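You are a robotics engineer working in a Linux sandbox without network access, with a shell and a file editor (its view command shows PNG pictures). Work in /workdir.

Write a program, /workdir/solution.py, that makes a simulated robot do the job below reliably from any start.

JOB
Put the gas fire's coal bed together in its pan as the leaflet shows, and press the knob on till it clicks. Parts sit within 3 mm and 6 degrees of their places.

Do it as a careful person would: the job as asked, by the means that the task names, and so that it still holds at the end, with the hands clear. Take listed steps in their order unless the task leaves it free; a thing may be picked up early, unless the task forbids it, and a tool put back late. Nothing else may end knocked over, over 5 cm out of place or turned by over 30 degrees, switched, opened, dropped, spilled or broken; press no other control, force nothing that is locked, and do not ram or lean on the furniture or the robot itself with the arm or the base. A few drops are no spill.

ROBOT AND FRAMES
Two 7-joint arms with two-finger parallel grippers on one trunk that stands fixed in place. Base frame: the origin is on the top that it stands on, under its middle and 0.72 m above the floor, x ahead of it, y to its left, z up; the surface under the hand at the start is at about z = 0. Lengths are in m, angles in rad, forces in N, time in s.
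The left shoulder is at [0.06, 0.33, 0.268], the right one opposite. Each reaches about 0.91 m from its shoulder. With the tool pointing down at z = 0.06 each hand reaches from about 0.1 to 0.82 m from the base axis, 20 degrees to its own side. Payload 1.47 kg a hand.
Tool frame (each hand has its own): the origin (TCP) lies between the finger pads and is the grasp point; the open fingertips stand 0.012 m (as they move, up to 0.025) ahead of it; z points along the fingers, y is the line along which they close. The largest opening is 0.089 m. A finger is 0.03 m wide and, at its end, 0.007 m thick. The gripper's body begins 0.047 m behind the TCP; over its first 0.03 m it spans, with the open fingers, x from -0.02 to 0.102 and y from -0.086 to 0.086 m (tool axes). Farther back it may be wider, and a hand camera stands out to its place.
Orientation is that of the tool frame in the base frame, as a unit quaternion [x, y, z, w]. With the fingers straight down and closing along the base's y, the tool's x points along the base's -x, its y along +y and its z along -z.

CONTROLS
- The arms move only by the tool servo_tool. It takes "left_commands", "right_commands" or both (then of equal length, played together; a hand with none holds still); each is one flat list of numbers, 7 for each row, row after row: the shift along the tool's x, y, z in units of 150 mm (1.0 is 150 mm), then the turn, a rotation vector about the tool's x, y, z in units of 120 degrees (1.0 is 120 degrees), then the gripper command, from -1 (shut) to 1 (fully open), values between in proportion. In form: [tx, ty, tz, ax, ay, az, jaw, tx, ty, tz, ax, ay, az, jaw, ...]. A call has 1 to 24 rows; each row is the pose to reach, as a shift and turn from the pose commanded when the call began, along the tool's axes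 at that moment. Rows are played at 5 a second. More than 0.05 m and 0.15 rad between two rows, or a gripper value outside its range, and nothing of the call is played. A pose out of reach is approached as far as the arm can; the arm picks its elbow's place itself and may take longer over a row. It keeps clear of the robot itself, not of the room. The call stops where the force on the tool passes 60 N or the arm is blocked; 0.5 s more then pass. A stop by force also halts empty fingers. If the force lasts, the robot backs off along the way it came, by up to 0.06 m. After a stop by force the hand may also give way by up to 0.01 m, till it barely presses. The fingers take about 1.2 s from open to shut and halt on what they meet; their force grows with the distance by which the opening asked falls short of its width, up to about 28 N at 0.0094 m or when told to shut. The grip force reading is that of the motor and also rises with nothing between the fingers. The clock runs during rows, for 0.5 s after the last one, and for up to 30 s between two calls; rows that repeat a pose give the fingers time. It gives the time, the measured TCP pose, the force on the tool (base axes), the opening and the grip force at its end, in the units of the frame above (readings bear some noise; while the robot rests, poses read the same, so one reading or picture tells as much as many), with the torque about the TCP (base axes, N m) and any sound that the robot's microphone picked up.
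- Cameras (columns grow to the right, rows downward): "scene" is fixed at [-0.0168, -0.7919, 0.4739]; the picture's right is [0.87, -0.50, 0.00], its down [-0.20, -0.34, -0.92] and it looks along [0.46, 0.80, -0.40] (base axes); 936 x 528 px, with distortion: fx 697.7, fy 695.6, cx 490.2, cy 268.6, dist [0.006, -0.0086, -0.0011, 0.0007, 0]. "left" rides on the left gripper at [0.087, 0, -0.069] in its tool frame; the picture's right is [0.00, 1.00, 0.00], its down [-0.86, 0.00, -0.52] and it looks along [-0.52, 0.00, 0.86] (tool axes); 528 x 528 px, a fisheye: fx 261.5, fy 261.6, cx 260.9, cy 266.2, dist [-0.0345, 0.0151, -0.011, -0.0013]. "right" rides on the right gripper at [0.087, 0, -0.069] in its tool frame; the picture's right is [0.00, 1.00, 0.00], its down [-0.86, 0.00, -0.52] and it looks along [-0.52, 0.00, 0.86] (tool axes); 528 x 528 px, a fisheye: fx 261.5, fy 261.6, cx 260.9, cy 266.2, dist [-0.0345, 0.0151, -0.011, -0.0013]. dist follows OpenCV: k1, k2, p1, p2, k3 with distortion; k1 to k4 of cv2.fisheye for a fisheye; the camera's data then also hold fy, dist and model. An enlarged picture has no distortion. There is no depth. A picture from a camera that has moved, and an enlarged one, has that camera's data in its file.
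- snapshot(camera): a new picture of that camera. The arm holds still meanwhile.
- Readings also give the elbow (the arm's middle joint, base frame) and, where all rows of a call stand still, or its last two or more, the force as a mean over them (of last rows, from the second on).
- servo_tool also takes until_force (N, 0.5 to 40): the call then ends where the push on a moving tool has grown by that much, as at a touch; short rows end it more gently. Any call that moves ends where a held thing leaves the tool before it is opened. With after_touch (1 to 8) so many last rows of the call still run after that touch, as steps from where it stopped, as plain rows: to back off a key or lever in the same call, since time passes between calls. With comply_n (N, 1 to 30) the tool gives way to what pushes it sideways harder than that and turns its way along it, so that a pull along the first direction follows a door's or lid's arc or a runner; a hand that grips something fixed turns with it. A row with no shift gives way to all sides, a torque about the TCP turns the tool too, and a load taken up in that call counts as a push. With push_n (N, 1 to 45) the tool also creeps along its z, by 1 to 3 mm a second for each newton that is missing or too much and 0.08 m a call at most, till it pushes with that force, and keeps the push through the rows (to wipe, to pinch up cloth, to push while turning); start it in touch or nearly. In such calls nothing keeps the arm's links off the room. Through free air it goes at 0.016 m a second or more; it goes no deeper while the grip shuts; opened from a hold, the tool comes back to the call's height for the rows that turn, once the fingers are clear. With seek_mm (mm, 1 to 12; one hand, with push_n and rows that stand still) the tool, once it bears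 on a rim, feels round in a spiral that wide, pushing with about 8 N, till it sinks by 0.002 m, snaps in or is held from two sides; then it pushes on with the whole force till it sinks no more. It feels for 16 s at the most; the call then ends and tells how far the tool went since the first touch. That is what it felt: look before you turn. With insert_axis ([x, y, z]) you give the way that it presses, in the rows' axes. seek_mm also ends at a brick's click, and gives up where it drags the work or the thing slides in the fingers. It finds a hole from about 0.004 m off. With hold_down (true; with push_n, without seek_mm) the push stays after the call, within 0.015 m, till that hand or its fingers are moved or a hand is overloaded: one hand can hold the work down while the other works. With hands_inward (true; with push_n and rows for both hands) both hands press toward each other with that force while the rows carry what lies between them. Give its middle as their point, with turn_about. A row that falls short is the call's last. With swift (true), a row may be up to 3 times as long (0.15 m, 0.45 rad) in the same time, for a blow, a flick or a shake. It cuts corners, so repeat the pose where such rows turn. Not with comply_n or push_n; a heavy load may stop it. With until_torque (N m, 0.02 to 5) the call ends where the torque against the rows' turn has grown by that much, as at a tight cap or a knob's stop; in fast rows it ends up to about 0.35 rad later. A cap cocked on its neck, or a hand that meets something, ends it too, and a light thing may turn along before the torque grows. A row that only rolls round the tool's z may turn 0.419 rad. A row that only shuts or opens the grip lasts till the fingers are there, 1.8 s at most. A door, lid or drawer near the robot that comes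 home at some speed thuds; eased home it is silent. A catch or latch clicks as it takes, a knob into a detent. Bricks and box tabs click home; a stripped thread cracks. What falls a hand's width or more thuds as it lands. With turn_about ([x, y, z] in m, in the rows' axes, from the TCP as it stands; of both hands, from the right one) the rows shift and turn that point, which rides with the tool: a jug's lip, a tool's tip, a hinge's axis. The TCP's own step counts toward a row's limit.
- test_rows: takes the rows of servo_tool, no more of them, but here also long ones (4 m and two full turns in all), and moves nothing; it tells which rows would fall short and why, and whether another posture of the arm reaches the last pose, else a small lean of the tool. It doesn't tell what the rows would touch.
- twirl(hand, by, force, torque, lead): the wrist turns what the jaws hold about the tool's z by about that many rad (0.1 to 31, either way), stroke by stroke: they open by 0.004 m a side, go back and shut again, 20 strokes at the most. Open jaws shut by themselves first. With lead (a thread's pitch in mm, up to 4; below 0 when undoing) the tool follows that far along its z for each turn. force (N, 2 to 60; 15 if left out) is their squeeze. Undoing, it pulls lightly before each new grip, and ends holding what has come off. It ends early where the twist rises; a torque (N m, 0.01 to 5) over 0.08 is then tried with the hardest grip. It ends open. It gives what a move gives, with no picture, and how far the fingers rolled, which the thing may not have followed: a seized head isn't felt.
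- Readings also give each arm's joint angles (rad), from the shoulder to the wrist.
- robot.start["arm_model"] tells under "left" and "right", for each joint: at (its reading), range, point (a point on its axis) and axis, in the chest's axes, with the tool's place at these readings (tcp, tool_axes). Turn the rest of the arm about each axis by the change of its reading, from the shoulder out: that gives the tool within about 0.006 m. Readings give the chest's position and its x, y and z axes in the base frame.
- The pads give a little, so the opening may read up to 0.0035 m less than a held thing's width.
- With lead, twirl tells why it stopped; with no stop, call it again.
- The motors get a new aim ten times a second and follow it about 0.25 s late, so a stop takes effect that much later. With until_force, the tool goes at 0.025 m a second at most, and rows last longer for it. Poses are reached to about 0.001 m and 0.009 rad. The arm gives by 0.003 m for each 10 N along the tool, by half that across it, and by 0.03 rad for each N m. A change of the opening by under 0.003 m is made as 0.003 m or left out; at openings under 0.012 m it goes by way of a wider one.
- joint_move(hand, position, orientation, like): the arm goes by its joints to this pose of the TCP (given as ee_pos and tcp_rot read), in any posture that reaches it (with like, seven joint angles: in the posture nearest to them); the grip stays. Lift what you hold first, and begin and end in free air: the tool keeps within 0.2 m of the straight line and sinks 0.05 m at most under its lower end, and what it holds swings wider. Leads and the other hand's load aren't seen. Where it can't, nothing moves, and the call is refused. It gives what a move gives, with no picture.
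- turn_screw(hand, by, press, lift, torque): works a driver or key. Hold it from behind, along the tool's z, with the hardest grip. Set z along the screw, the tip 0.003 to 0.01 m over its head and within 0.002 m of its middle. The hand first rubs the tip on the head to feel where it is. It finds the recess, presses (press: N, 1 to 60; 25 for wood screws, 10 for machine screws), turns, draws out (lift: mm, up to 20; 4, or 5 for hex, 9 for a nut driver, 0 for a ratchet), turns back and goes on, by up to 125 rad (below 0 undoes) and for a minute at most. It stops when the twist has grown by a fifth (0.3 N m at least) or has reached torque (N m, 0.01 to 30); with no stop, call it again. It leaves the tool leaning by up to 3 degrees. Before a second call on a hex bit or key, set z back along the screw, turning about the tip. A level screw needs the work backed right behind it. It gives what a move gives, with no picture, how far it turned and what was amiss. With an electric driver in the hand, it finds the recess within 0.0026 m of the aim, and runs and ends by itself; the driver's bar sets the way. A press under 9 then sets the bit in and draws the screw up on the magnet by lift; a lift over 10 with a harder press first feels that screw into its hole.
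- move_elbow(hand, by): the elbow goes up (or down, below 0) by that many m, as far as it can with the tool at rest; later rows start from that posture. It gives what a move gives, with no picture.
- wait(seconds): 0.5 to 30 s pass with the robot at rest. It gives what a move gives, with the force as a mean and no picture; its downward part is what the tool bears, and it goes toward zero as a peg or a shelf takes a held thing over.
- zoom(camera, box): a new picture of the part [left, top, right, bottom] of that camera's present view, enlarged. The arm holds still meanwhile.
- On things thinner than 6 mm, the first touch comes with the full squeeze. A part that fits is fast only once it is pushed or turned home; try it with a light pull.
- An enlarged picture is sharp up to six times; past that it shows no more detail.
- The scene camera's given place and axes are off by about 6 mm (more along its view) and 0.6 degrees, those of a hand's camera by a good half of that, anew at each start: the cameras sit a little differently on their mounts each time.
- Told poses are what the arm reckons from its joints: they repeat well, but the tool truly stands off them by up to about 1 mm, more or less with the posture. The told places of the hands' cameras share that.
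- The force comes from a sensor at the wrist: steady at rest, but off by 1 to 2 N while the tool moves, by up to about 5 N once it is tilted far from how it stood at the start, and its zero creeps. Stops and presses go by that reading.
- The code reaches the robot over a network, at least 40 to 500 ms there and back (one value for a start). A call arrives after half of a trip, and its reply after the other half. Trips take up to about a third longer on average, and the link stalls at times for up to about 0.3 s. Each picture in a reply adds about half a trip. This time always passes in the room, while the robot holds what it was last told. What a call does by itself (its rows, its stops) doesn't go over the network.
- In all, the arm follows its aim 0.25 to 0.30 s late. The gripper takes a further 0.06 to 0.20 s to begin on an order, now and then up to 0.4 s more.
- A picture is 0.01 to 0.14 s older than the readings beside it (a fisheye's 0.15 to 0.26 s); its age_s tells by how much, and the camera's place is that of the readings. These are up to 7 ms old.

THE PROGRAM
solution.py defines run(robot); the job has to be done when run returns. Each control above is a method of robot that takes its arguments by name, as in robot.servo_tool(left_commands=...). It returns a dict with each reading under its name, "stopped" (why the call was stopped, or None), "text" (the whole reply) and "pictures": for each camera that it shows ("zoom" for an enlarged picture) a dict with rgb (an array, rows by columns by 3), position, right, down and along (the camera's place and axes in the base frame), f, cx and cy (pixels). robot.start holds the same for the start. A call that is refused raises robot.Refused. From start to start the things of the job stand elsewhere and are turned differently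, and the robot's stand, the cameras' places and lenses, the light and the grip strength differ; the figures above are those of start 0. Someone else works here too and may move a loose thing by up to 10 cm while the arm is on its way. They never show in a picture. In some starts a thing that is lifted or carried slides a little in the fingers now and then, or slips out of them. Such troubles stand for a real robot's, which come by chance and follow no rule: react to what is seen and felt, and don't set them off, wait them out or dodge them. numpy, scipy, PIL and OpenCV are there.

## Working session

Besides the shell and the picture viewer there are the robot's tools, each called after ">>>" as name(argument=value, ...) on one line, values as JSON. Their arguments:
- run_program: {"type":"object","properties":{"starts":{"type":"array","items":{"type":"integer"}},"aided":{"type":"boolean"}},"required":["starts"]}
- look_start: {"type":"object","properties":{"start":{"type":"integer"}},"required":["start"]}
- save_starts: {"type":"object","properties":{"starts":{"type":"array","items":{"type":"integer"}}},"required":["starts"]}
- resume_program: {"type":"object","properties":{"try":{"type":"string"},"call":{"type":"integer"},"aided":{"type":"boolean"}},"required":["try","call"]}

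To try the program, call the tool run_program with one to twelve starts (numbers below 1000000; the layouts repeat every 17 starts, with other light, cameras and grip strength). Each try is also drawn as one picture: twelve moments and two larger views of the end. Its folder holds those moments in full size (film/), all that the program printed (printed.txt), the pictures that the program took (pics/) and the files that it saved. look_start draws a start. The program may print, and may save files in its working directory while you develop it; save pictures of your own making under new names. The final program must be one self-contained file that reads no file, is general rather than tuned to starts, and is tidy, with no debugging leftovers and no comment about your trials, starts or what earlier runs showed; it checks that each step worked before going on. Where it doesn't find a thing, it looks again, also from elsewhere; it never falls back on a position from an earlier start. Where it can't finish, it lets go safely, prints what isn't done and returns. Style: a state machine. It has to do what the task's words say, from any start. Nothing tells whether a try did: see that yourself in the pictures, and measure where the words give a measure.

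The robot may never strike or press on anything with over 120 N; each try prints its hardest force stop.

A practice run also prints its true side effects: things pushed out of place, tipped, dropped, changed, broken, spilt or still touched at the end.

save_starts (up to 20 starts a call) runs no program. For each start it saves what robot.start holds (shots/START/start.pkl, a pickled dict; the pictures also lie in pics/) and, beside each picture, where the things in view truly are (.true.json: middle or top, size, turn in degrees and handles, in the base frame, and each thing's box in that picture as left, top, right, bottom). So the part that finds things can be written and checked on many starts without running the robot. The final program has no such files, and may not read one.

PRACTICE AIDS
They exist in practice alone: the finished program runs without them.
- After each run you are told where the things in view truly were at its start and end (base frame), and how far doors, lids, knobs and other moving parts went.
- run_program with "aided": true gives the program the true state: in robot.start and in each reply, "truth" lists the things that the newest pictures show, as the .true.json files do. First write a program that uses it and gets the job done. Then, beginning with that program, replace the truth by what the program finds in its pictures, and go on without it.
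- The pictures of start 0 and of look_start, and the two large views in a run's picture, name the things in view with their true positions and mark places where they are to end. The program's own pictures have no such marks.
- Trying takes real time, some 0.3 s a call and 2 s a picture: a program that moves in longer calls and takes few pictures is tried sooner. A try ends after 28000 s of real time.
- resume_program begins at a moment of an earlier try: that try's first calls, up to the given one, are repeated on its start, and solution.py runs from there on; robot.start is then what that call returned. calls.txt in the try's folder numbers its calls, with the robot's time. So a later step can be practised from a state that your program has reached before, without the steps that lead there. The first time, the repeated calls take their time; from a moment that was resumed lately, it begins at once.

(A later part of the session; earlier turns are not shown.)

```bash
cd /workdir && sed -n 900,1400p solution.py
```

```text
def edge_map(overheads, height, screens):
    """The edges that the views show on the table's plane where these things don't hide it, summed up."""
    steps = np.arange(-MAP_HALF, MAP_HALF, GRAIN, dtype=np.float32)
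    x, y = np.meshgrid(steps, steps)
    coarse, total = np.dstack([x, y, np.full_like(x, height)])[::6, ::6], 0.0
    for each in overheads:
        seen = np.ones(coarse.shape[:2], np.float32)
        for thing in screens:
            eye, points = (apply(inv(thing.pose), p) for p in (each.eye, coarse.reshape(-1, 3)))
            seen[thing.kind.shape.hides(eye, points, 0.01).reshape(seen.shape)] = 0
        edges = each.sample(each.edges, *map(np.float32, (x - each.eye[0], y - each.eye[1], height - each.eye[2])))
        total += edges * cv2.resize(seen, x.shape)[..., None]
    return total


def table_edge(edges, height, heading, nearest, span):
    """The first long straight edge of the map toward a heading, as a frame whose x points off the table; or None.

    It is sought from the `nearest` distance on, and over a `span` from the right to the left of that heading."""
    distances, turns = np.arange(nearest, 1.0, GRAIN), np.radians(np.arange(-25, 25, 0.4))
    aside, scores = np.linspace(*span, 80), []
    for turn in turns:
        points = (distances[:, None] + aside * (1j - math.tan(turn))) * np.exp(1j * heading)
        x, y = (np.float32((a + MAP_HALF) / GRAIN) for a in (points.real, points.imag))
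        found, twice = cv2.remap(edges, x, y, cv2.INTER_LINEAR).sum(axis=1), 2 * (heading + turn)
        scores.append(found[:, :2] @ (math.cos(twice), math.sin(twice)) / np.maximum(found[:, 2], len(aside)))
    best, turn = np.max(scores, axis=0), np.argmax(scores, axis=0)
    first = np.argmax(best > max(CLEAR_EDGE, 0.8 * best.max()))
    first += best[first:first + 14].argmax()
    if best[first] > CLEAR_EDGE:
        return flat(0, 0, height, heading) @ flat(distances[first], 0, 0, turns[turn[first]])
    return None


def in_sight(view, thing):
    """Whether a view shows a thing from near enough to judge it."""
    seen = apply(inv(view.camera), thing.middle)
    return 0.02 < seen[2] and np.linalg.norm(seen) < 0.5 + thing.kind.radius and view.shows(view.project(seen), 10)


def collide(a, b):
    """Whether two things cannot both be where they are said to be."""
    if {a.kind, b.kind} in SOCKETS:
        return False
    return min(a.gap(apply(b.pose, b.kind.inner)), b.gap(apply(a.pose, a.kind.inner))) < -0.003


def turned_from(thing, where):
    """The angle by which a thing is turned from a pose, leaving out turns that make no difference."""
    step = inv(where) @ thing.pose
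    if not thing.kind.turns:
        return lean_of(step)
    return math.hypot(lean_of(step), wrap(yaw_of(step), 2 * math.pi / thing.kind.turns))


def alike(a, b, distance=0.008, angle=0.15):
    return np.linalg.norm(a.middle - b.middle) < distance and turned_from(a, b.pose) < angle


def in_place(thing, seat):
    """Whether a part is down in its seat, and within the job's 3 mm and 6 degrees with a little to spare."""
    step = thing.middle - apply(seat, thing.kind.middle)
    turned_little = turned_from(thing, seat) < math.radians(4 if thing.kind.turns else 5.5)
    return np.linalg.norm(step[:2]) < 2.8 * MM and abs(step[2]) < 0.45 * thing.kind.depth and turned_little


def colours_around(views, thing, table):
    """The colours that the views show on the table round a thing."""
    points = ring(mm(thing.kind.radius) + 25, 0, n=36) + (*thing.middle[:2], table)
    colours = []
    for view in views:
        uv = view.project(apply(inv(view.camera), points))
        eye, in_tool = (apply(inv(view.tool), p) for p in (view.camera[:3, 3], points))
        seen = view.shows(uv) & ~hand_screen(mm(view.opening)).hides(eye, in_tool)
        colours.append(view.sample(uv[None])[0][seen])
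    return np.vstack(colours)


# ---------------------------------------------------------------- the arms

ROW_SHIFT, ROW_TURN = 0.04, 0.13
ROWS_PER_CALL = 20
WRIST_BACK, WRIST_OFFSET = 0.247, 0.076
ARM_SHORTEST, ARM_LONGEST, MOST_TWIST = 0.1, 0.642, 2.75

# Points of the hand, each with the distance that the robot likes to keep between it and an arm's column.
KNUCKLES = np.array([(x, side * y, z, room) for side in (-1, 1)
                     for x, y, z, room in ((0, 0.045, 0.02, 0.095), (0.01, 0.04, -0.07, 0.12))])
PARKED_JOINTS = [-1.0, -0.6, 0.0, 2.25, 0.0, 1.45, 0.0]


def between(a, b, share):
    turn = pose(rotvec=share * rotvec_of(inv(a) @ b))
    return shifted(a @ turn, share * (b[:3, 3] - a[:3, 3]))


def apart(a, b):
    """Distance and angle between two poses."""
    return np.linalg.norm(a[:3, 3] - b[:3, 3]), np.linalg.norm(rotvec_of(inv(a) @ b))


def line(a, b, step=ROW_SHIFT):
    distance, angle = apart(a, b)
    n = max(1, math.ceil(max(distance / step, angle / ROW_TURN)))
    return [between(a, b, (i + 1) / n) for i in range(n)]


class Arm:
    """One arm: its readings, the pose it was last told to take, and the calls that move it."""

    def __init__(self, robot, readings, name):
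        self.robot, self.readings, self.name = robot, readings, name
        self.side = 1 if name == "left" else -1
        firsts = np.array([robot.start["arm_model"][each]["point"][0] for each in ("left", "right")])
        self.shoulders = robot.start["chest position"] + firsts @ robot.start["chest axes"]
        self.shoulder = self.shoulders[int(name == "right")]
        self.aim = self.tool
        self.order = self.opening
        self.mount = np.eye(4)
        self.grey = np.zeros(3)
        self.heard, self.bumped = [], False
        self.load, self.gripped, self.slide = None, np.eye(4), np.zeros(6)
        self.parked = self.placed([0.3, self.side, 0.34, 0, 0, 0])

    def read(self, key):
        return self.readings[f"{self.name}_{key}"]

    @property
    def tool(self):
        return pose(self.read("ee_pos"), Rotation.from_quat(self.read("tcp_rot")).as_rotvec())

    @property
    def opening(self):
        return float(np.clip(self.read("grip_width"), 0, FULL_OPENING))

    @property
    def in_hand(self):
        """The pose of the load in the tool's frame."""
        return nudged(self.gripped, self.slide, np.zeros(3))

    @property
    def holding(self):
        return self.order == 0 and self.opening > 0.004

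    def call(self, control, **arguments):
        reply = getattr(self.robot, control)(**arguments)
        self.readings.update(reply)
        if reply.get("heard"):
            self.heard.append(str(reply["heard"]))
        return reply

    def rows(self, poses):
        jaw = 2 * self.order / FULL_OPENING - 1
        numbers, turn = [], np.zeros(3)
        for step in (inv(self.aim) @ p for p in poses):
            short = rotvec_of(step)
            turn = min((short, short - 2 * math.pi * unit(short)), key=lambda r: np.linalg.norm(r - turn))
            numbers += [*step[:3, 3] / 0.15, *turn / math.radians(120), jaw]
        return {f"{self.name}_commands": [float(n) for n in numbers]}

    def play(self, poses, **options):
        """Go through the poses. Tells whether the last one was reached. After a bump the arm always feels its way."""
        if self.bumped and not options:
            options = {"until_force": 15}
        for first in range(0, len(poses), ROWS_PER_CALL):
            chunk = poses[first:first + ROWS_PER_CALL]
            reply = self.call("servo_tool", **self.rows(chunk), **options)
            self.bumped |= any(word in (reply["stopped"] or "") for word in ("limit", "blocked"))
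            distance, angle = apart(chunk[-1], self.tool)
            self.aim = chunk[-1] if distance < 0.9 * MM and angle < 0.007 else self.tool
            if reply["stopped"] or distance > 8 * MM or angle > 0.06:
                return False
        return True

    def move(self, target, step=ROW_SHIFT, **options):
        return self.play(line(self.aim, target, step), **options)

    def grip(self, opening):
        self.order = min(opening, FULL_OPENING)
        self.call("servo_tool", **self.rows([self.aim]))

    def unwind(self):
        """Go by the joints to the parking pose, with the elbow up."""
        try:
            self.call("joint_move", hand=self.name, position=self.parked[:3, 3].tolist(), like=PARKED_JOINTS,
                      orientation=Rotation.from_matrix(self.parked[:3, :3]).as_quat().tolist())
        except self.robot.Refused:
            return
        self.aim = self.tool

    def rest(self, seconds=0.5):
        self.call("wait", seconds=seconds)

    def can_follow(self, *legs):
        """Ask the robot whether it can go through these lists of poses; it moves nothing."""
        spare = (24 - 2 * len(legs)) / sum(len(leg) for leg in legs)
        poses = [leg[i] for leg in legs
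                 for i in np.unique(np.linspace(0, len(leg) - 1, 2 + int(spare * len(leg))).round().astype(int))]
        try:
            return "fall short" not in self.robot.test_rows(**self.rows(poses))["text"]
        except self.robot.Refused:
            return False

    def polar(self, T):
        """A pose as radius, bearing and height from the shoulder, the hand's tilt and its twist."""
        x, y = T[:2, 3] - self.shoulder[:2]
        bearing = math.atan2(y, x)
        local = flat(0, 0, 0, -bearing) @ T @ TOOL_DOWN
        tilt = unit(np.cross(UP, local[:3, 2])) * lean_of(local)
        twist = yaw_of(pose(rotvec=-tilt) @ local)
        if abs(twist) > MOST_TWIST + 0.1:
            wrist = self.side * self.read("joint angles")[6]
            twist = wrist + wrap(twist - wrist)
        return np.r_[math.hypot(x, y), bearing, T[2, 3], tilt[:2], twist]

    def placed(self, polar):
        radius, bearing, height, tilt_x, tilt_y, twist = polar
        hand = pose((radius, 0, height), (tilt_x, tilt_y, 0)) @ flat(0, 0, 0, twist) @ TOOL_DOWN
        return flat(*self.shoulder[:2], 0, bearing) @ hand

    def sweep(self, corners):
        """Poses along polar corners, near enough to each other to be rows."""
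        poses = []
        for a, b in zip(corners, corners[1:]):
            d = np.abs(b - a)
            length = math.hypot(d[0], d[2], d[1] * max(a[0], b[0]))
            angle = abs(b[1] + b[5] - a[1] - a[5]) + math.hypot(d[3], d[4]) + 0.6 * d[1]
            n = math.ceil(max(length / ROW_SHIFT, angle / ROW_TURN) - 1e-6)
            poses += [self.placed(a + (b - a) * (i + 1) / n) for i in range(n)]
        return poses

    def stretch(self, T):
        """How far the wrist is from the shoulder with the tool at T."""
        wrist = T[:3, 3] - WRIST_BACK * T[:3, 2] - self.shoulder
        along = wrist @ T[:3, 2]
        return math.hypot(along, np.linalg.norm(wrist - along * T[:3, 2]) - WRIST_OFFSET)

    def from_column(self, T, back=WRIST_BACK):
        """How far the wrist, or another point behind the TCP, is from the arm's column with the tool at T."""
        return np.linalg.norm((backed(T, back)[:3, 3] - self.shoulder)[:2])

    def lifted(self, T, height):
        """The pose after a lift from T: straight up, or along the tool where the arm's own column is in the way."""
        roomy = self.from_column(T) > 0.23 and self.from_column(T, 0.0) > 0.13
        return raised(T, height) if roomy else backed(T, height / -T[2, 2])

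    def strain(self, T):
        """How awkward a pose is for this arm; infinite where it is out of reach."""
        stretch, from_column, (_, bearing, _, _, _, twist) = self.stretch(T), self.from_column(T), self.polar(T)
        too_twisted = abs(twist) > MOST_TWIST or abs(bearing) > 2.3
        if not ARM_SHORTEST < stretch < ARM_LONGEST or from_column < 0.175 or too_twisted:
            return math.inf
        knuckles = apply(T, KNUCKLES[:, :3]) - self.shoulders[:, None]
        lacking = KNUCKLES[:, 3] - np.linalg.norm(knuckles[..., :2], axis=2)
        cramped = max(0.0, (0.22 - from_column) / 0.012, lacking.max() / 0.004)
        far = max(0.0, stretch - 0.55) / 0.05
        return cramped ** 2 + far ** 2 + (twist / 1.8) ** 4 + max(0.0, -self.side * bearing - 0.9) * 2

    def look(self):
        """A picture of the hand's camera, taken at rest."""
        self.rest()
        picture = self.robot.snapshot(camera=self.name)["pictures"][self.name]
        return View(picture, self, self.tool, self.opening)


# ---------------------------------------------------------------- keeping clear

HIGHEST, CRUISE, CLEAR, NARROW, MARGIN = 0.42, 0.15, 0.025, 0.004, 0.002
LOOK_BACK = 0.07

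COLUMN = Kind("column", Shape().solid(np.vstack([ring(64, -20, n=12), ring(64, 12, n=12)]), 0.0)
              .solid(np.vstack([ring(46, z, n=12) for z in (0, 330)]), 0.0))
MAST = Kind("mast", Shape().solid(np.vstack([ring(50, z, n=12) for z in (0, 100)]), 0.0)
            .solid(np.vstack([ring(25, z, n=12) for z in (0, 700)]), 0.0))

# The room to leave beyond the table's edges; and for each edge its heading, its least distance and its span.
NEIGHBOUR = Kind("things beside the table", Shape().solid(box((45, 500), (-900, 900), (-50, 180)), 0.0)
                 .solid(box((120, 500), (-900, 900), (0, 275)), 0.0))
WALL = Kind("wall", Shape().solid(box((-3, 500), (-1500, 1500), (-50, 1500)), 0.0))
BOUNDS = ((NEIGHBOUR, math.pi / 2, 0.34, (-0.7, -0.1)), (NEIGHBOUR, -math.pi / 2, 0.34, (0.1, 0.7)),
          (WALL, 0.0, 0.6, (-0.7, 0.7)))


@functools.lru_cache(maxsize=None)
def hand_kind(opening_mm):
    return Kind("hand", hand_shape(opening_mm))


def hand_at(T, opening):
    return Thing(hand_kind(mm(opening)), T)


def whole_hand(opening):
    return np.vstack(hand_points(mm(opening)))


def clearance(points, things):
    return min((thing.gap(points) for thing in things), default=1.0)


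def wrist_touches(T, things):
    """Whether the wrist's motors, which may hang to any side of a leaning tool, can meet one of the things."""
    lean = math.hypot(*T[:2, 2])
    return lean > 0.5 and clearance(apply(T, ring(125 * lean, -mm(WRIST_BACK))), things) < 0.04 * lean


def crowding(T, opening, things, table, margin=MARGIN):
    """The cost of coming to T along the tool and of rising from it; infinite where the hand would touch."""
    fingers, body = (apply(T, p) for p in hand_points(mm(opening)))
    if min(body[:, 2].min() - 0.006, fingers[:, 2].min() + 0.001) < table + margin or wrist_touches(T, things):
        return math.inf
    points = np.vstack([fingers, body])
    steps = [0.025 * UP] + [-back * T[:3, 2] for back in (0, 0.02, 0.045, LOOK_BACK)]
    gap = clearance(np.vstack([points + step for step in steps]), things)
    return math.inf if gap < margin else (max(0.0, 0.016 - gap) / 0.005) ** 2


def arches(arm, a, b, lowest):
    """Polar corners of ways from a to b that rise, go over and come down, the lowest first."""
    for height in np.arange(max(a[2], b[2], lowest), max(HIGHEST, a[2], b[2]) + 0.01, 0.03):
        for nearest, farthest in ((0.25 if abs(a[1] - b[1]) > 0.3 else 0.2, 1.0), (0.26, 0.5), (0.3, 0.36)):
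            out, over = a.copy(), b.copy()
            for corner in (out, over):
                corner[0], corner[2] = np.clip(corner[0], nearest, farthest), height
                while arm.stretch(arm.placed(corner)) > ARM_LONGEST and corner[0] > 0.3:
                    corner[0] -= 0.005
            yield [a, out, over, b]


def detours(a, b):
    """Polar corners of ways from a to b by other postures."""
    for radius, height, share in np.random.default_rng(0).uniform((0.28, 0.18, 0), (0.45, 0.36, 1), (24, 3)):
        out, over = (np.r_[radius, end[1], height, share * end[3:]] for end in (a, b))
        yield [a, out, over, b]


def withdrawals(arm, start, b, lowest):
    """Polar corners of ways to b that first go back along the tool, or straight up, and arch over from there."""
    for out in (backed(start, LOOK_BACK), raised(start, LOOK_BACK)):
        for corners in itertools.islice(arches(arm, arm.polar(out), b, lowest), 15):
            yield [arm.polar(start)] + corners


def routes(arm, start, end, points, things, table, lowest=0.0):
    """Ways from start to end on which these points of the tool keep clear of the things and the table."""
    def gaps(poses):
        moved = np.vstack([apply(T, points) for T in poses])
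        return np.minimum([thing.gap(moved) for thing in things] + [moved[:, 2].min() - table], CLEAR)

    a, b, at_ends = arm.polar(start), arm.polar(end), gaps([start, end])
    needed, tight = at_ends - 0.2 * np.abs(at_ends) - 0.001, []
    for ways in (arches(arm, a, b, lowest), withdrawals(arm, start, b, lowest), detours(a, b)):
        clear = 0
        for corners in ways:
            poses = arm.sweep(corners) or [end]
            passed = poses + [between(p, q, 0.5) for p, q in zip([start] + poses, poses)]
            far = [T for T in passed if min(apart(T, start)[0], apart(T, end)[0]) >= 0.05]
            least, midway = gaps(passed), gaps(far).min() if far else CLEAR
            if (least >= needed).all() and midway >= CLEAR:
                yield poses
                clear += 1
            elif (least >= np.minimum(needed, NARROW)).all() and midway >= NARROW:
                tight.append((-least.min() - midway, len(tight), poses))
            if clear == 4:
                break
    for _, _, poses in sorted(tight)[:4]:
        yield poses


def viewpoints(arm, target, distance, things, heading, slant):
    """Tool poses from which the hand's camera looks down on a point, or at a slant, the handiest first."""
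    choices, twist = [], arm.polar(arm.aim)[5]
    for towards, lean, farther in itertools.product(np.radians(range(0, 360, 30)), (0.0, -0.3, 0.3), (0.0, 0.06)):
        T = tool_pose(target, towards, lean) @ pose((0.015 if slant else -0.07, 0, -distance - farther))
        cost = arm.strain(T) + 3 * abs(lean - 0.3 * slant) + 20 * farther + 4 * abs(wrap(towards - heading))
        if cost < math.inf and clearance(apply(T, whole_hand(FULL_OPENING)), things) > CLEAR:
            choices.append((cost + 0.3 * abs(arm.polar(T)[5] - twist), len(choices), T))
    return [T for _, _, T in sorted(choices)]


# ---------------------------------------------------------------- choosing a grip and a goal

ROOMS_TO_GRIP = ((0.020, 0.0), (0.008, 3.0))
ROOM_TO_RELEASE = 0.010
STEEPEST, SHOVING_LEANS = math.radians(66), (0.0, -0.26, -0.5, 0.26)
ROUNDABOUT, PER_TILT = 30.0, 16.0
MEETING_POINTS = ((0.33, 0.0, 0.21), (0.30, 0.0, 0.28))

Pick = collections.namedtuple("Pick", "cost thing arm grip opening")
Goal = collections.namedtuple("Goal", "cost way place taker", defaults=[None])


def cheapest(choices):
    return sorted((choice for choice in choices if choice.cost < math.inf), key=lambda choice: choice.cost)


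def same_places(kind, where):
    """The poses in which a part fills the same place."""
    count = kind.turns or 24
    return [where @ flat(0, 0, 0, 2 * math.pi * i / count) for i in range(count)]


def varied(grip):
    for aside, back, pitch in itertools.product((0, -1, 1), (0, 1), (0, -1, 1)):
        tool = grip.tool @ pose((0.006 * aside, 0, -0.004 * back), (0, 0.13 * pitch, 0))
        yield Grip(tool, grip.width, grip.cost + 3 * abs(aside) + 6 * back + abs(pitch))


def effort(arm, T):
    if lean_of(T @ TOOL_DOWN) > STEEPEST:
        return math.inf
    return max(arm.strain(T), arm.strain(backed(T, LOOK_BACK)))


class Planner:
    """Weighs the ways to bring a part to a seat: straight, by way of the other hand, or by way of the table.

    Without a seat the part is only to be put aside. Where it is `tight`, the hand may come up to other things, and
    slightly shifted and tipped grips are tried as well."""

    def __init__(self, scene, thing, seat, tight=False):
        self.scene, self.thing, self.kind, self.seat, self.tight = scene, thing, thing.kind, seat, tight
        self.others, self.table, self.margin = scene.others(thing), scene.table, 0.0 if tight else MARGIN
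        self.placing_costs = {}

    def pick(self, arm, where, grip, others):
        T = where @ grip.tool
        cost = grip.cost + effort(arm, T)
        if cost == math.inf or crowding(T, grip.width, others, self.table, self.margin) == math.inf:
            return Pick(math.inf, self.thing, arm, grip, FULL_OPENING)
        crowded, opening = min((crowding(T, opening, others, self.table, self.margin) + extra, opening)
                               for room, extra in ROOMS_TO_GRIP for opening in [min(grip.width + room, FULL_OPENING)])
        return Pick(cost + crowded, self.thing, arm, grip, opening)

    def placing(self, arm, place, grip):
        """The cost of having the part at a place and letting go of it there."""
        T = place @ grip.tool
        key = (arm.name, mm(grip.width), *(T.round(4).ravel() + 0.0))
        if key not in self.placing_costs:
            cost = effort(arm, T)
            if cost < math.inf:
                cost += crowding(T, grip.width + ROOM_TO_RELEASE, self.others, self.table, self.margin)
            self.placing_costs[key] = cost
        return self.placing_costs[key]

    def places(self):
        """The ways in which the part fits its seat, each with a cost.

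        A coal is best put as the leaflet draws it, and a bar is best turned the shorter way, clockwise if in doubt."""
        def second_best(place):
            if self.kind.turns == 2:
                return math.cos(yaw_of(place) - yaw_of(self.thing.pose) + math.pi / 4) < 0
            return self.kind is COAL and apart(place, self.seat)[1] > 0.1

        places = [] if self.seat is None else same_places(self.kind, self.seat)
        return [(place, 12.0 * second_best(place)) for place in places]

    def seatings(self, arm, grip):
        return cheapest(Goal(self.placing(arm, place, grip) + cost, "seat", place) for place, cost in self.places)

    def clear_of_others(self, place):
        return clearance(Thing(self.kind, place).surface, self.others)

    def passings(self, giver, grip):
        """Places in the air where both hands meet in a V and the other one takes the part for its seat."""
        taker, goals = self.scene.partner(giver), []
        for second in self.kind.grips:
            a, b = grip.tool[:3, 2], second.tool[:3, 2]
            onward = self.seatings(taker, second) if -0.6 < a @ b < 0.5 else []
            if not onward:
                continue
            level = pose(rotvec=Rotation.align_vectors([(0, -giver.side, 0), -UP], unit([a - b, a + b]))[0].as_rotvec())
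            level = shifted(level, -apply(level, (grip.tool[:3, 3] + second.tool[:3, 3]) / 2))
            for point, yaw in itertools.product(MEETING_POINTS, (0.0, -0.4, 0.4)):
                place = flat(*point, yaw) @ level
                cost = ROUNDABOUT + onward[0].cost + self.placing(giver, place, grip) + 20 * point[2] + abs(yaw)
                if cost < math.inf and self.clear_of_others(place) > CLEAR:
                    taking = self.pick(taker, place, second, self.others + [hand_at(place @ grip.tool, grip.width)])
                    cost += crowding(place @ grip.tool, grip.width + ROOM_TO_RELEASE,
                                     [hand_at(place @ second.tool, second.width)], self.table)
                    goals.append(Goal(cost + taking.cost, "hand", place, taking))
        return cheapest(goals)

    def landing(self, grip):
        """The pose nearest to upright in which the part can be put on the table in this grip, and its cost."""
        axis = grip.tool[:3, 2] - 0.001 * grip.tool[:3, 0]
        swing = unit(np.cross(UP, axis)) * math.acos(np.clip(-axis[2], -1, 1))
        for share in np.linspace(0, 1, 19):
            lie = self.kind.resting(pose(rotvec=share * swing), self.table)
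            T = lie @ grip.tool
            if lean_of(T @ TOOL_DOWN) < STEEPEST - 0.05 and crowding(T, grip.width, [], self.table, self.margin) == 0:
                break
        topples = self.kind in HOLDERS and share > 0
        cost = ROUNDABOUT + 10 + PER_TILT * lean_of(lie) + 100 * topples
        return shifted(lie, -apply(lie, self.kind.middle) * (1, 1, 0)), cost

    def spots(self):
```

```bash
cd /workdir && sed -n 1400,1860p solution.py
```

```text
    def spots(self):
        """Free places on the table, each with its cost: the best are roomy and handy for the arm by the seat."""
        aim = self.thing.middle if self.seat is None else self.seat[:3, 3]
        shoulder = min((arm.shoulder for arm in self.scene.arms), key=lambda point: np.linalg.norm(point - aim))
        spots = []
        for spot in self.scene.table_grid():
            room = clearance(np.array([[*spot, self.table + 0.02]]), self.others)
            if room > 0.05:
                cramped = max(0.0, 0.08 + 0.6 * self.kind.radius - room)
                way, reach = np.linalg.norm(spot - [self.thing.middle[:2], shoulder[:2]], axis=1)
                spots.append((120 * cramped + 6 * way + 25 * abs(reach - 0.42), *spot))
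        return sorted(spots)

    def set_downs(self, arm, grip):
        lie, landing = self.landing(grip)
        spots = [spot for spot in self.spots if 0.22 < np.linalg.norm(spot[1:] - arm.shoulder[:2]) < 0.66]
        rough = cheapest(Goal(landing + cost + effort(arm, place @ grip.tool), "table", place)
                         for cost, x, y in spots[:8] for yaw in np.radians(range(0, 360, 30))
                         for place in [flat(x, y, 0, yaw) @ lie])
        return cheapest(goal._replace(cost=goal.cost + self.placing(arm, goal.place, grip) + max(0.0, 10 - 200 * room))
                        for goal in rough[:30] if (room := self.clear_of_others(goal.place)) > 0.015)

    def goals(self, arm, grip):
        """What an arm can do with the part in this grip, the best first."""
        straight = self.seatings(arm, grip)
        yield from (goal for goal in straight[:3] if goal.cost < ROUNDABOUT)
        yield from cheapest([goal for goal in straight[:3] if goal.cost >= ROUNDABOUT]
                            + self.passings(arm, grip)[:3] + self.set_downs(arm, grip)[:4])

    def picks(self):
        grips = self.kind.grips_at(self.thing.pose)
        if self.tight:
            grips = [other for grip in grips for other in varied(grip)]
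        return cheapest(self.pick(arm, self.thing.pose, grip, self.others) for arm in self.scene.arms for grip in grips)

    def straight_moves(self):
        return [(pick, goal) for pick in self.picks for goal in self.seatings(pick.arm, pick.grip)[:1]]

    def roundabout_moves(self):
        most = 20 if self.tight else 6
        picks = sorted(self.picks, key=lambda pick: pick.cost + self.landing(pick.grip)[1])
        picks = [pick for arm in self.scene.arms for pick in [pick for pick in picks if pick.arm is arm][:most]]
        return [(pick, goal) for pick in picks
                for goal in self.passings(pick.arm, pick.grip)[:2] + self.set_downs(pick.arm, pick.grip)[:1]]

    def shifts(self):
        """Level shifts of the part that meet nothing, each with a cost: the best end in the open, off the robot."""
        now, found = self.clear_of_others(self.thing.pose), []
        for along in ring(1000, 0, n=24):
            for distance in np.arange(0.01, 0.125, 0.01):
                moved = Thing(self.kind, shifted(self.thing.pose, distance * along))
                room = self.clear_of_others(moved.pose)
                if room < min(now, NARROW) - MARGIN or not self.scene.over_table(moved.middle):
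                    break
                cramped = max(0.0, 0.05 - room) + max(0.0, 0.26 - self.scene.from_robot(moved.middle))
                if distance > 0.025:
                    found.append((400 * cramped + 20 * abs(distance - 0.08), distance, *along))
        return sorted(found)

    def shoves(self):
        """Ways to push the part along with shut fingers, for where it can't be gripped."""
        thing, found = self.thing, []
        low = np.r_[thing.middle[:2], self.kind.lowest(thing.pose) + 0.004]
        height = min(0.02, max(0.0, thing.middle[2] - low[2] - 0.01))
        best = {tuple(along): (cost, distance) for cost, distance, *along in reversed(self.shifts())}
        for (along, (cost, distance)), turn, lean in itertools.product(best.items(), range(4), SHOVING_LEANS):
            along, tips = np.array(along), low + (height + FINGER_HALF * abs(math.sin(lean))) * UP
            T = backed(tool_pose(tips, math.atan2(along[1], along[0]) + turn * math.pi / 2, lean), fingertip(0.0))
            while crowding(T, 0.0, [thing], -1.0, NARROW) == math.inf:
                T = shifted(T, -NARROW * along)
            way = [shifted(T, share * (distance + NARROW) * along) for share in np.linspace(0, 1, 5)]
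            cost += max(crowding(each, 0.0, self.others, self.table) for each in way)
            cost += 6 * abs(lean) + 3 * (turn % 2 == 0)
            grip, goal = Grip(inv(thing.pose) @ T, 0.0, 0.0), Goal(cost, "shove", way[-1] @ inv(T) @ thing.pose)
            for arm in self.scene.arms:
                found.append((Pick(effort(arm, T) + effort(arm, way[-1]), thing, arm, grip, 0.0), goal))
        return sorted((move for move in found if move_cost(move) < math.inf), key=move_cost)[:24]


def presses(scene, knob):
    """Ways to set shut fingers on the middle of the knob, the best first. Leaning ones touch it with their edge."""
    top, others, choices = apply(knob.pose, 2 * KNOB.middle), scene.others(knob), []
    for arm, heading, lean in itertools.product(scene.arms, np.radians(ALL_ROUND), (0.0, 0.2, 0.35)):
        T = tool_pose(top, heading, lean) @ pose((-0.9 * FINGER_HALF * (lean > 0), 0, -fingertip(0.0)))
        cost = arm.strain(T) + 20 * lean + (arm is not scene.active) + crowding(T, 0.0, others, scene.table)
        choices.append(Pick(cost, knob, arm, Grip(inv(knob.pose) @ T, 0.0, 0.0), 0.0))
    return cheapest(choices)


def move_cost(move):
    return move[0].cost + move[1].cost


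def moves(scene, things, seat, tight=False):
    """Pairs of a pick and a goal for any of these parts, the best first."""
    planners, most = [Planner(scene, thing, seat, tight) for thing in things], 60 if tight else 24
    straight = sorted((move for planner in planners for move in planner.straight_moves()), key=move_cost)[:most]
    yield from (move for move in straight if move_cost(move) < ROUNDABOUT)
    yield from sorted([move for move in straight if move_cost(move) >= ROUNDABOUT]
                      + [move for planner in planners for move in planner.roundabout_moves()], key=move_cost)[:most]


# ---------------------------------------------------------------- what is known, and looking for the rest

LEVELS = (0.0, 0.034, 0.07)

# Places to look from, for either arm: radius, bearing, outward tilt and twist.
SURVEYS = ([(0.36, bearing, 0.0, -1.3) for bearing in (0.75, 0.0, -0.75)],
           [(*place, 0.0, 0.0) for place in ((0.25, -1.1), (0.25, 0.0), (0.25, 1.1), (0.46, 0.5), (0.46, -0.4))],
           [(0.32, bearing, 0.5, 0.0) for bearing in (0.7, 0.0, -0.7)])


@functools.lru_cache(maxsize=14)
def overhead_of(view, height):
    return Overhead(view, height)


class Scene:
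    """The things found so far, and the moves of the arms that serve to look at them."""

    def __init__(self, arms):
        self.arms, self.active = arms, arms[0]
        self.robot_parts = [Thing(COLUMN, pose((*arm.shoulder[:2], 0))) for arm in arms] + [Thing(MAST, pose())]
        self.things, self.seated, self.strayed, self.ruled_out = [], [], [], []
        self.pan, self.table, self.ground, self.beyond = None, 0.0, None, []
        self.on_table = [thing.middle[:2] for thing in self.robot_parts]

    def of_kind(self, kind):
        return [thing for thing in self.things if thing.kind is kind]

    def loose_parts(self):
        return [thing for thing in self.things if thing.kind.depth and thing not in self.seated]

    def others(self, thing):
        return [other for other in self.things + self.robot_parts + self.beyond if other is not thing]

    def forget(self, part):
        """Note that a part is not where it was."""
        self.things.remove(part)
        self.strayed.append(part)

    def partner(self, arm):
        return self.arms[arm is self.arms[0]]

    def around(self, arm, thing):
        """The other things, with the other hand."""
        partner = self.partner(arm)
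        return self.others(thing) + [hand_at(partner.tool, partner.opening)]

    def over_table(self, points):
        """Which points lie between things that stand on the table, and so are on it too."""
        sides = ConvexHull(self.on_table).equations
        return (points[..., :2] @ sides[:, :2].T + sides[:, 2]).max(axis=-1) < 0.001

    def table_grid(self):
        grid = np.array(list(itertools.product(np.arange(0.1, 0.7, 0.03), np.arange(-1.0, 1.0, 0.03))))
        return grid[self.over_table(grid)]

    def from_robot(self, point):
        return min(np.linalg.norm((point - part.middle)[:2]) for part in self.robot_parts)

    def hemmed_in(self, part):
        """Whether a part stands between an arm's column and the pan, where the laid bed would keep the hand off it."""
        by_column = clearance(part.middle[None], self.robot_parts) < 0.06
        return by_column and self.pan.gap(part.surface) < 0.12 and part.kind not in HOLDERS

    # -- moving about

    def ways(self, arm, end):
        """Ways to a pose round all known things."""
        points = whole_hand(max(arm.opening, arm.order))
        if arm.load:
            points = np.vstack([points, Thing(arm.load.kind, arm.in_hand).surface])
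        lowest = CRUISE if not arm.load and apart(arm.aim, end)[0] > 0.12 else 0.0
        return routes(arm, arm.aim, end, points, self.around(arm, arm.load), self.table, lowest)

    def travel(self, arm, end):
        """Go to a pose by the first way that the arm can follow. Tells whether the tool got there."""
        return next((arm.play(poses) for poses in self.ways(arm, end) if arm.can_follow(poses)), False)

    def park(self, arm):
        if apart(arm.aim, arm.parked)[0] > 0.01 and not self.travel(arm, arm.parked):
            radius, bearing, *_, twist = arm.polar(arm.aim)
            aloft = arm.placed([np.clip(radius, 0.26, 0.42), bearing, arm.parked[2, 3], 0, 0, twist / 2])
            if not self.travel(arm, aloft):
                arm.play(next(self.ways(arm, aloft), line(arm.aim, raised(arm.aim, 0.1))), until_force=15)
        strange = np.abs(np.array(arm.read("joint angles")) - PARKED_JOINTS).max() > 1.2
        if (strange or apart(arm.aim, arm.parked)[0] > 0.01) and arm.aim[2, 3] > 0.3:
            arm.unwind()

    def use(self, arm):
        """Make room for an arm."""
        self.park(self.partner(arm))
        self.active = arm

    def look_at(self, target, distance, heading, slant=False):
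        """A view down on a point by the handier arm, or None."""
        def bother(arm):
            return np.linalg.norm(target[:2] - arm.shoulder[:2]) + (0.0 if arm is self.active else 0.35)

        for arm in sorted(self.arms, key=bother):
            for T in viewpoints(arm, target, distance, self.others(None), heading, slant)[:3]:
                self.use(arm)
                if self.travel(arm, T):
                    return arm.look()
        return None

    def look_round(self, target, distance, turns, slant=False):
        """Views on a point from several sides."""
        views = (self.look_at(target, distance, self.active.polar(pose(target))[1] + turn, slant) for turn in turns)
        return [view for view in views if view]

    def survey(self, arm, stations):
        self.use(arm)
        arm.order = FULL_OPENING
        poses = [arm.placed([radius, arm.side * bearing, 0.34, 0, -tilt, arm.side * twist])
                 for radius, bearing, tilt, twist in stations]
        return [arm.look() for T in poses if self.travel(arm, T)]

    # -- finding

    def find_table_edges(self, views):
        edges = edge_map([overhead_of(view, self.table) for view in views], self.table, self.of_kind(LEAFLET))
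        found = [(kind, table_edge(edges, self.table, *where)) for kind, *where in BOUNDS]
        self.beyond = [Thing(kind, edge) for kind, edge in found if edge is not None]

    def within_reach(self, points):
        distances = [np.linalg.norm(points[:, :2] - arm.shoulder[:2], axis=1) for arm in self.arms]
        return (np.min(distances, axis=0) < 0.75) & (points[:, 0] > -0.05)

    def belongs(self, views, thing):
        """From 0 to 1: how surely a thing is on the pan's table, by being near the pan or by the top round it."""
        if thing.kind is PAN or self.pan.gap(thing.middle[None]) < thing.kind.radius + 0.05:
            return 1.0
        if self.ground is None:
            return 0.0
        colours = colours_around(views, thing, self.table)
        return min(1.0, 0.3 + 2 * likeness(colours, [self.ground]).mean()) if len(colours) else 0.5

    def fits_in(self, thing):
        return not any(collide(thing, other) for other in self.others(thing))

    def floats(self, thing):
        return min(thing.kind.lowest(thing.pose) - self.table, clearance(thing.surface, self.others(thing))) > 0.015

    def seeds(self, views, kind, near, fallen):
        """Rough poses at which single views seem to show a thing of a kind besides the known ones."""
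        known = self.others(None)

        def free(points):
            ok = self.within_reach(points)
            if near is not None:
                ok &= np.linalg.norm(points[:, :2] - near[:2], axis=1) < 0.22
            for other in known:
                ok &= other.kind.shape.depth_of(apply(inv(other.pose), points)) < 0.002
            return ok

        def rough(rests, count):
            plane = self.table + (0.2 if kind is LEAFLET else 0.0)
            return [(view, guess) for view in views for rest in rests
                    for guess in overhead_of(view, plane).candidates(kind, raised(rest, self.table), free, count)]

        spread = RESTING if self.pan else RESTING * (1, 1, 5, 1, 1, 1)
        standing = raised(kind.lies[0], HOLDER_FLOOR if kind in HOLDERS else 0.0)
        seeds = [refine([view], guess, known, spread) for view, guess in rough([standing], 4)]
        if fallen:
            lying = rough([raised(lie, level) for lie in kind.lies for level in LEVELS], 2)
            lying.sort(key=lambda pair: -pair[1].score)
            seeds += [refine([view], guess, known, LOOSE, (10, 6, 3, 2)) for view, guess in lying[:48]]
        seeds.sort(key=lambda thing: -thing.score)
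        holder, places = HOLDERS.get(kind, (None, ()))
        holders = [thing for thing in self.things + self.ruled_out if thing.kind is holder]
        return [Thing(kind, thing.pose @ place) for thing in holders for place in places] + seeds

    def guesses(self, views, kind, near=None, fallen=False):
        """Things of a kind that the views together seem to show, the likeliest first."""
        spread = LOOSE if fallen else RESTING if self.pan else RESTING * (1, 1, 5, 1, 1, 1)
        tried, found = [], []
        for seed in self.seeds(views, kind, near, fallen):
            showing = [view for view in views if in_sight(view, seed)]
            if showing and len(tried) < 14 and not any(alike(seed, other) for other in tried + self.ruled_out):
                tried.append(seed)
                thing = refine(showing, seed, self.others(None), spread, (10, 6, 3, 1.5) if fallen else (6, 3, 1.5))
                if kind is LEAFLET:
                    thing = round_about(showing, thing, self.others(None))
                thing.score *= self.belongs(showing, thing) * (0.5 if fallen and self.floats(thing) else 1.0)
                if thing.score > FAINT and self.fits_in(thing):
                    found.append(thing)
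        centre = self.pan.middle if self.pan else np.zeros(3)
        return sorted(found, key=lambda thing: 0.6 * max(0.5, np.linalg.norm(thing.middle - centre)) - thing.score)

    def closer(self, guess):
        """A thing as near views from several sides show it, in whatever way it lies."""
        kind, others, distance = guess.kind, self.others(guess), 0.07 + guess.kind.radius
        views = self.look_round(guess.middle, distance, (1.0, -1.0))
        if not views:
            return guess
        starts = spun(settled(guess, self.table), 18 if kind is COAL else 2)
        if not kind.turns:
            starts += spun(Thing(kind, pose(guess.middle - kind.middle)), len(starts))
        thing = best_of(views, starts, others, RESTING * (1, 1, 2, 1, 1, 1), (10, 5, 3, 1.5))
        thing = lengthwise(views, thing, others, RESTING)
        if kind.depth and (thing.score < PLAIN or lean_of(thing.pose) > 0.01):
            views += self.look_round(thing.middle, distance, (-1.9, 0.0, 1.9), slant=True)
            thing = refine(views, thing, others, RESTING, (3, 1.5))
            lying = best_of(views, [guess, thing], others, LOOSE, (8, 4, 2, 1.5))
            lying = lengthwise(views, lying, others, LOOSE) if kind.turns else tumbled(views, lying, others)
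            if lying.score > 1.08 * thing.score:
                thing = lying
        thing = settled(rolled_right(views, thing, others), self.table)
        for holder in self.holders_for(thing)[:1]:
            thing.score = max(thing.score, best_of(views, [thing], others + [holder]).score)
        thing.score *= self.belongs(views, thing)
        return thing

    def find(self, kind, views, near=None, fallen=False):
        """Look for one more thing of a kind in these views, and from close by where they leave doubt.

        For want of a good match, a fair one will do for a thin part that stands upright."""
        large, fair = kind in (PAN, LEAFLET), []
        guesses = self.guesses(views, kind, near, fallen)
        fresh = (guess for guess in guesses if not any(alike(guess, other, 0.02, 0.3) for other in self.ruled_out))
        for guess in itertools.islice(fresh, 1 if kind in (RACK, STAND) else 3):
            thing = guess if large or (guess.score > SURE and not fallen) else self.closer(guess)
            thing = thing if large else settled(thing, self.table)
            if thing.score > FAIR and self.fits_in(thing):
                if large or thing.score > GOOD:
                    return self.note(thing, views)
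                if kind in HOLDERS and lean_of(thing.pose) < 0.01:
                    fair.append(thing)
                    continue
            if not large:
                self.ruled_out.append(guess)
        return self.note(max(fair, key=lambda thing: thing.score), views) if fair else None

    def holders_for(self, part):
        """The ways in which a holder that isn't known yet may stand round a part's foot."""
        holder, places = HOLDERS.get(part.kind, (None, ()))
        if lean_of(part.pose) > 0.05 or clearance(part.pose[None, :3, 3], self.of_kind(holder)) <= 0:
            return []
        return [Thing(holder, holder.resting(part.pose @ inv(place), self.table)) for place in places]

    def note(self, thing, views):
        """Add a thing to the known ones, and with it the holder in which the views show it."""
        self.things.append(thing)
        if thing.kind not in (RACK, STAND):
            self.on_table.append(thing.middle[:2])
        if starts := self.holders_for(thing):
            holder = best_of([view for view in views if in_sight(view, thing)] or views, starts, self.things)
            if holder.score > FAIR and self.fits_in(holder):
                self.things.append(holder)
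        return thing

    def review(self, views, near):
        """Bring the loose things round a point up to date, and forget the parts that are there no more."""
        gone = []
        for thing in self.of_kind(RACK) + self.of_kind(STAND) + self.loose_parts():
            showing = [view for view in views if in_sight(view, thing)]
            if showing and np.linalg.norm((thing.middle - near)[:2]) < 0.3 + thing.kind.radius:
                seen = refine(showing, thing, self.others(thing), RESTING, (10, 5, 3, 1.5), 0.6)
                if seen.score > GOOD:
                    thing.pose = settled(seen, self.table).pose
                elif thing.kind.depth and seen.score < FAIR:
                    gone.append(thing)
        self.things = [thing for thing in self.things if thing not in gone]
        self.strayed += [part for part in gone if not self.find(part.kind, views, part.middle)]
        self.ruled_out = []

    def hunt(self, kind, near=None):
        """Look for a thing of a kind afresh: round a point if one is given, then all over the table."""
        self.ruled_out, fallen = [], kind.depth > 0
        if near is not None:
            views = self.look_round(np.r_[near[:2], self.table], 0.22, (1.0, 0.0, -1.0))
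            self.review(views, near)
            if thing := self.find(kind, views, near, fallen):
                return thing
        for stations in SURVEYS:
            for arm in (self.active, self.partner(self.active)):
                if thing := self.find(kind, self.survey(arm, stations), None, fallen):
                    return thing
        return None

    # -- the pan

    def calibrate(self, arm):
        """Look at the pan from three sides to learn how the hand's camera sits. Gives the views if that worked."""
        self.use(arm)
        radius, bearing = arm.polar(self.pan.pose)[:2]
        views = []
        for twist, tilt_x, tilt_y, distance in ((-1.5, -0.3, 0, 0.27), (1.5, 0.3, 0, 0.27), (0, 0, -0.25, 0.19)):
            over = arm.placed([radius, bearing, self.table, tilt_x, tilt_y, twist]) @ pose((-0.04, 0, -distance))
            polar = arm.polar(over)
            polar[0] = max(polar[0], 0.2)
            while polar[0] > 0.2 and (arm.stretch(arm.placed(polar)) > ARM_LONGEST - 0.04 or clearance(
                    apply(arm.placed(polar), whole_hand(FULL_OPENING)), self.others(None)) < CLEAR):
                polar[0] -= 0.01
            if self.travel(arm, arm.placed(polar)):
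                views.append(arm.look())
        if len(views) < 2:
            return []
        steps = np.vstack([np.zeros(3), ring(15, 0, n=4), ring(60, 0, n=4)])
        fits = [calibrate(views, Thing(PAN, self.pan.pose @ pose(step)), self.others(self.pan)) for step in steps]
        correction, pan = max(fits, key=lambda fit: fit[1].score)
        if pan.score < GOOD:
            return []
        arm.mount, self.pan.pose, self.table = arm.mount @ correction, pan.pose, pan.pose[2, 3]
        self.ground = (np.median(colours_around(views, pan, self.table), axis=0), (0.45, 0.15, 0.05))
        return views

    def shift_pan(self, where):
        for thing in self.seated:
            thing.pose = where @ inv(self.pan.pose) @ thing.pose
        self.pan.pose = where

    def follow_pan(self, views):
        """Bring the pan's pose up to date from near views. Tells whether they show it about where it was."""
        level = Thing(PAN, flat(*self.pan.pose[:2, 3], self.table, yaw_of(self.pan.pose)))
        pan = refine(views, level, self.others(self.pan), PAN_DRIFT, (4, 2, 1.5), 0.0)
        if pan.score < GOOD:
            starts = [Thing(PAN, shifted(level.pose, step)) for step in ring(10, 0, n=6)]
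            pushed = best_of(views, starts, self.others(self.pan), RESTING, (10, 5, 3, 1.5), 0.0)
            if pushed.score > max(FAIR, 1.25 * pan.score):
                pan = pushed
        if pan.score > FAINT:
            self.shift_pan(pan.pose)
        return pan.score > FAINT

    def find_pan_again(self):
        """Look whether the pan is still at its place, and for it elsewhere if not. Tells whether it was found."""
        if self.follow_pan(self.look_round(self.pan.middle, 0.2, (1.0, -1.0))):
            return True
        known = [self.pan] + self.seated
        self.things = [thing for thing in self.things if thing not in known]
        found = self.hunt(PAN, self.pan.middle)
        self.things = known + [thing for thing in self.things if thing is not found]
        if found:
            self.shift_pan(found.pose)
        return found is not None

    # -- checking

    def recheck(self, view, thing):
        """Bring a thing's pose up to date from a near view. Tells whether it is still about there."""
        upright = lean_of(thing.pose) < 0.01
        starts = spun(thing) if thing.kind is COAL and upright else [thing]
        spread = RESTING * (0.5, 0.5, 0.15, 1, 1, 0.5) if upright else LOOSE * 0.35
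        others = self.around(view.arm, thing)
        seen = lengthwise([view], best_of([view], starts, others, spread), others, spread)
        if seen.score > FAIR:
            thing.pose = settled(seen, self.table).pose
        return seen.score > FAIR

    def sits(self, thing, foot):
        """Look whether a part is in its seat, given in the pan's frame, and note where it is."""
        kind, others, views = thing.kind, self.others(thing), []
        heading = yaw_of(self.active.aim)
        for turn in (0.8, -0.8, 2.4):
            view = self.look_at(apply(self.pan.pose @ foot, kind.middle), 0.06 + 0.7 * kind.radius, heading + turn)
            if not view:
                continue
```

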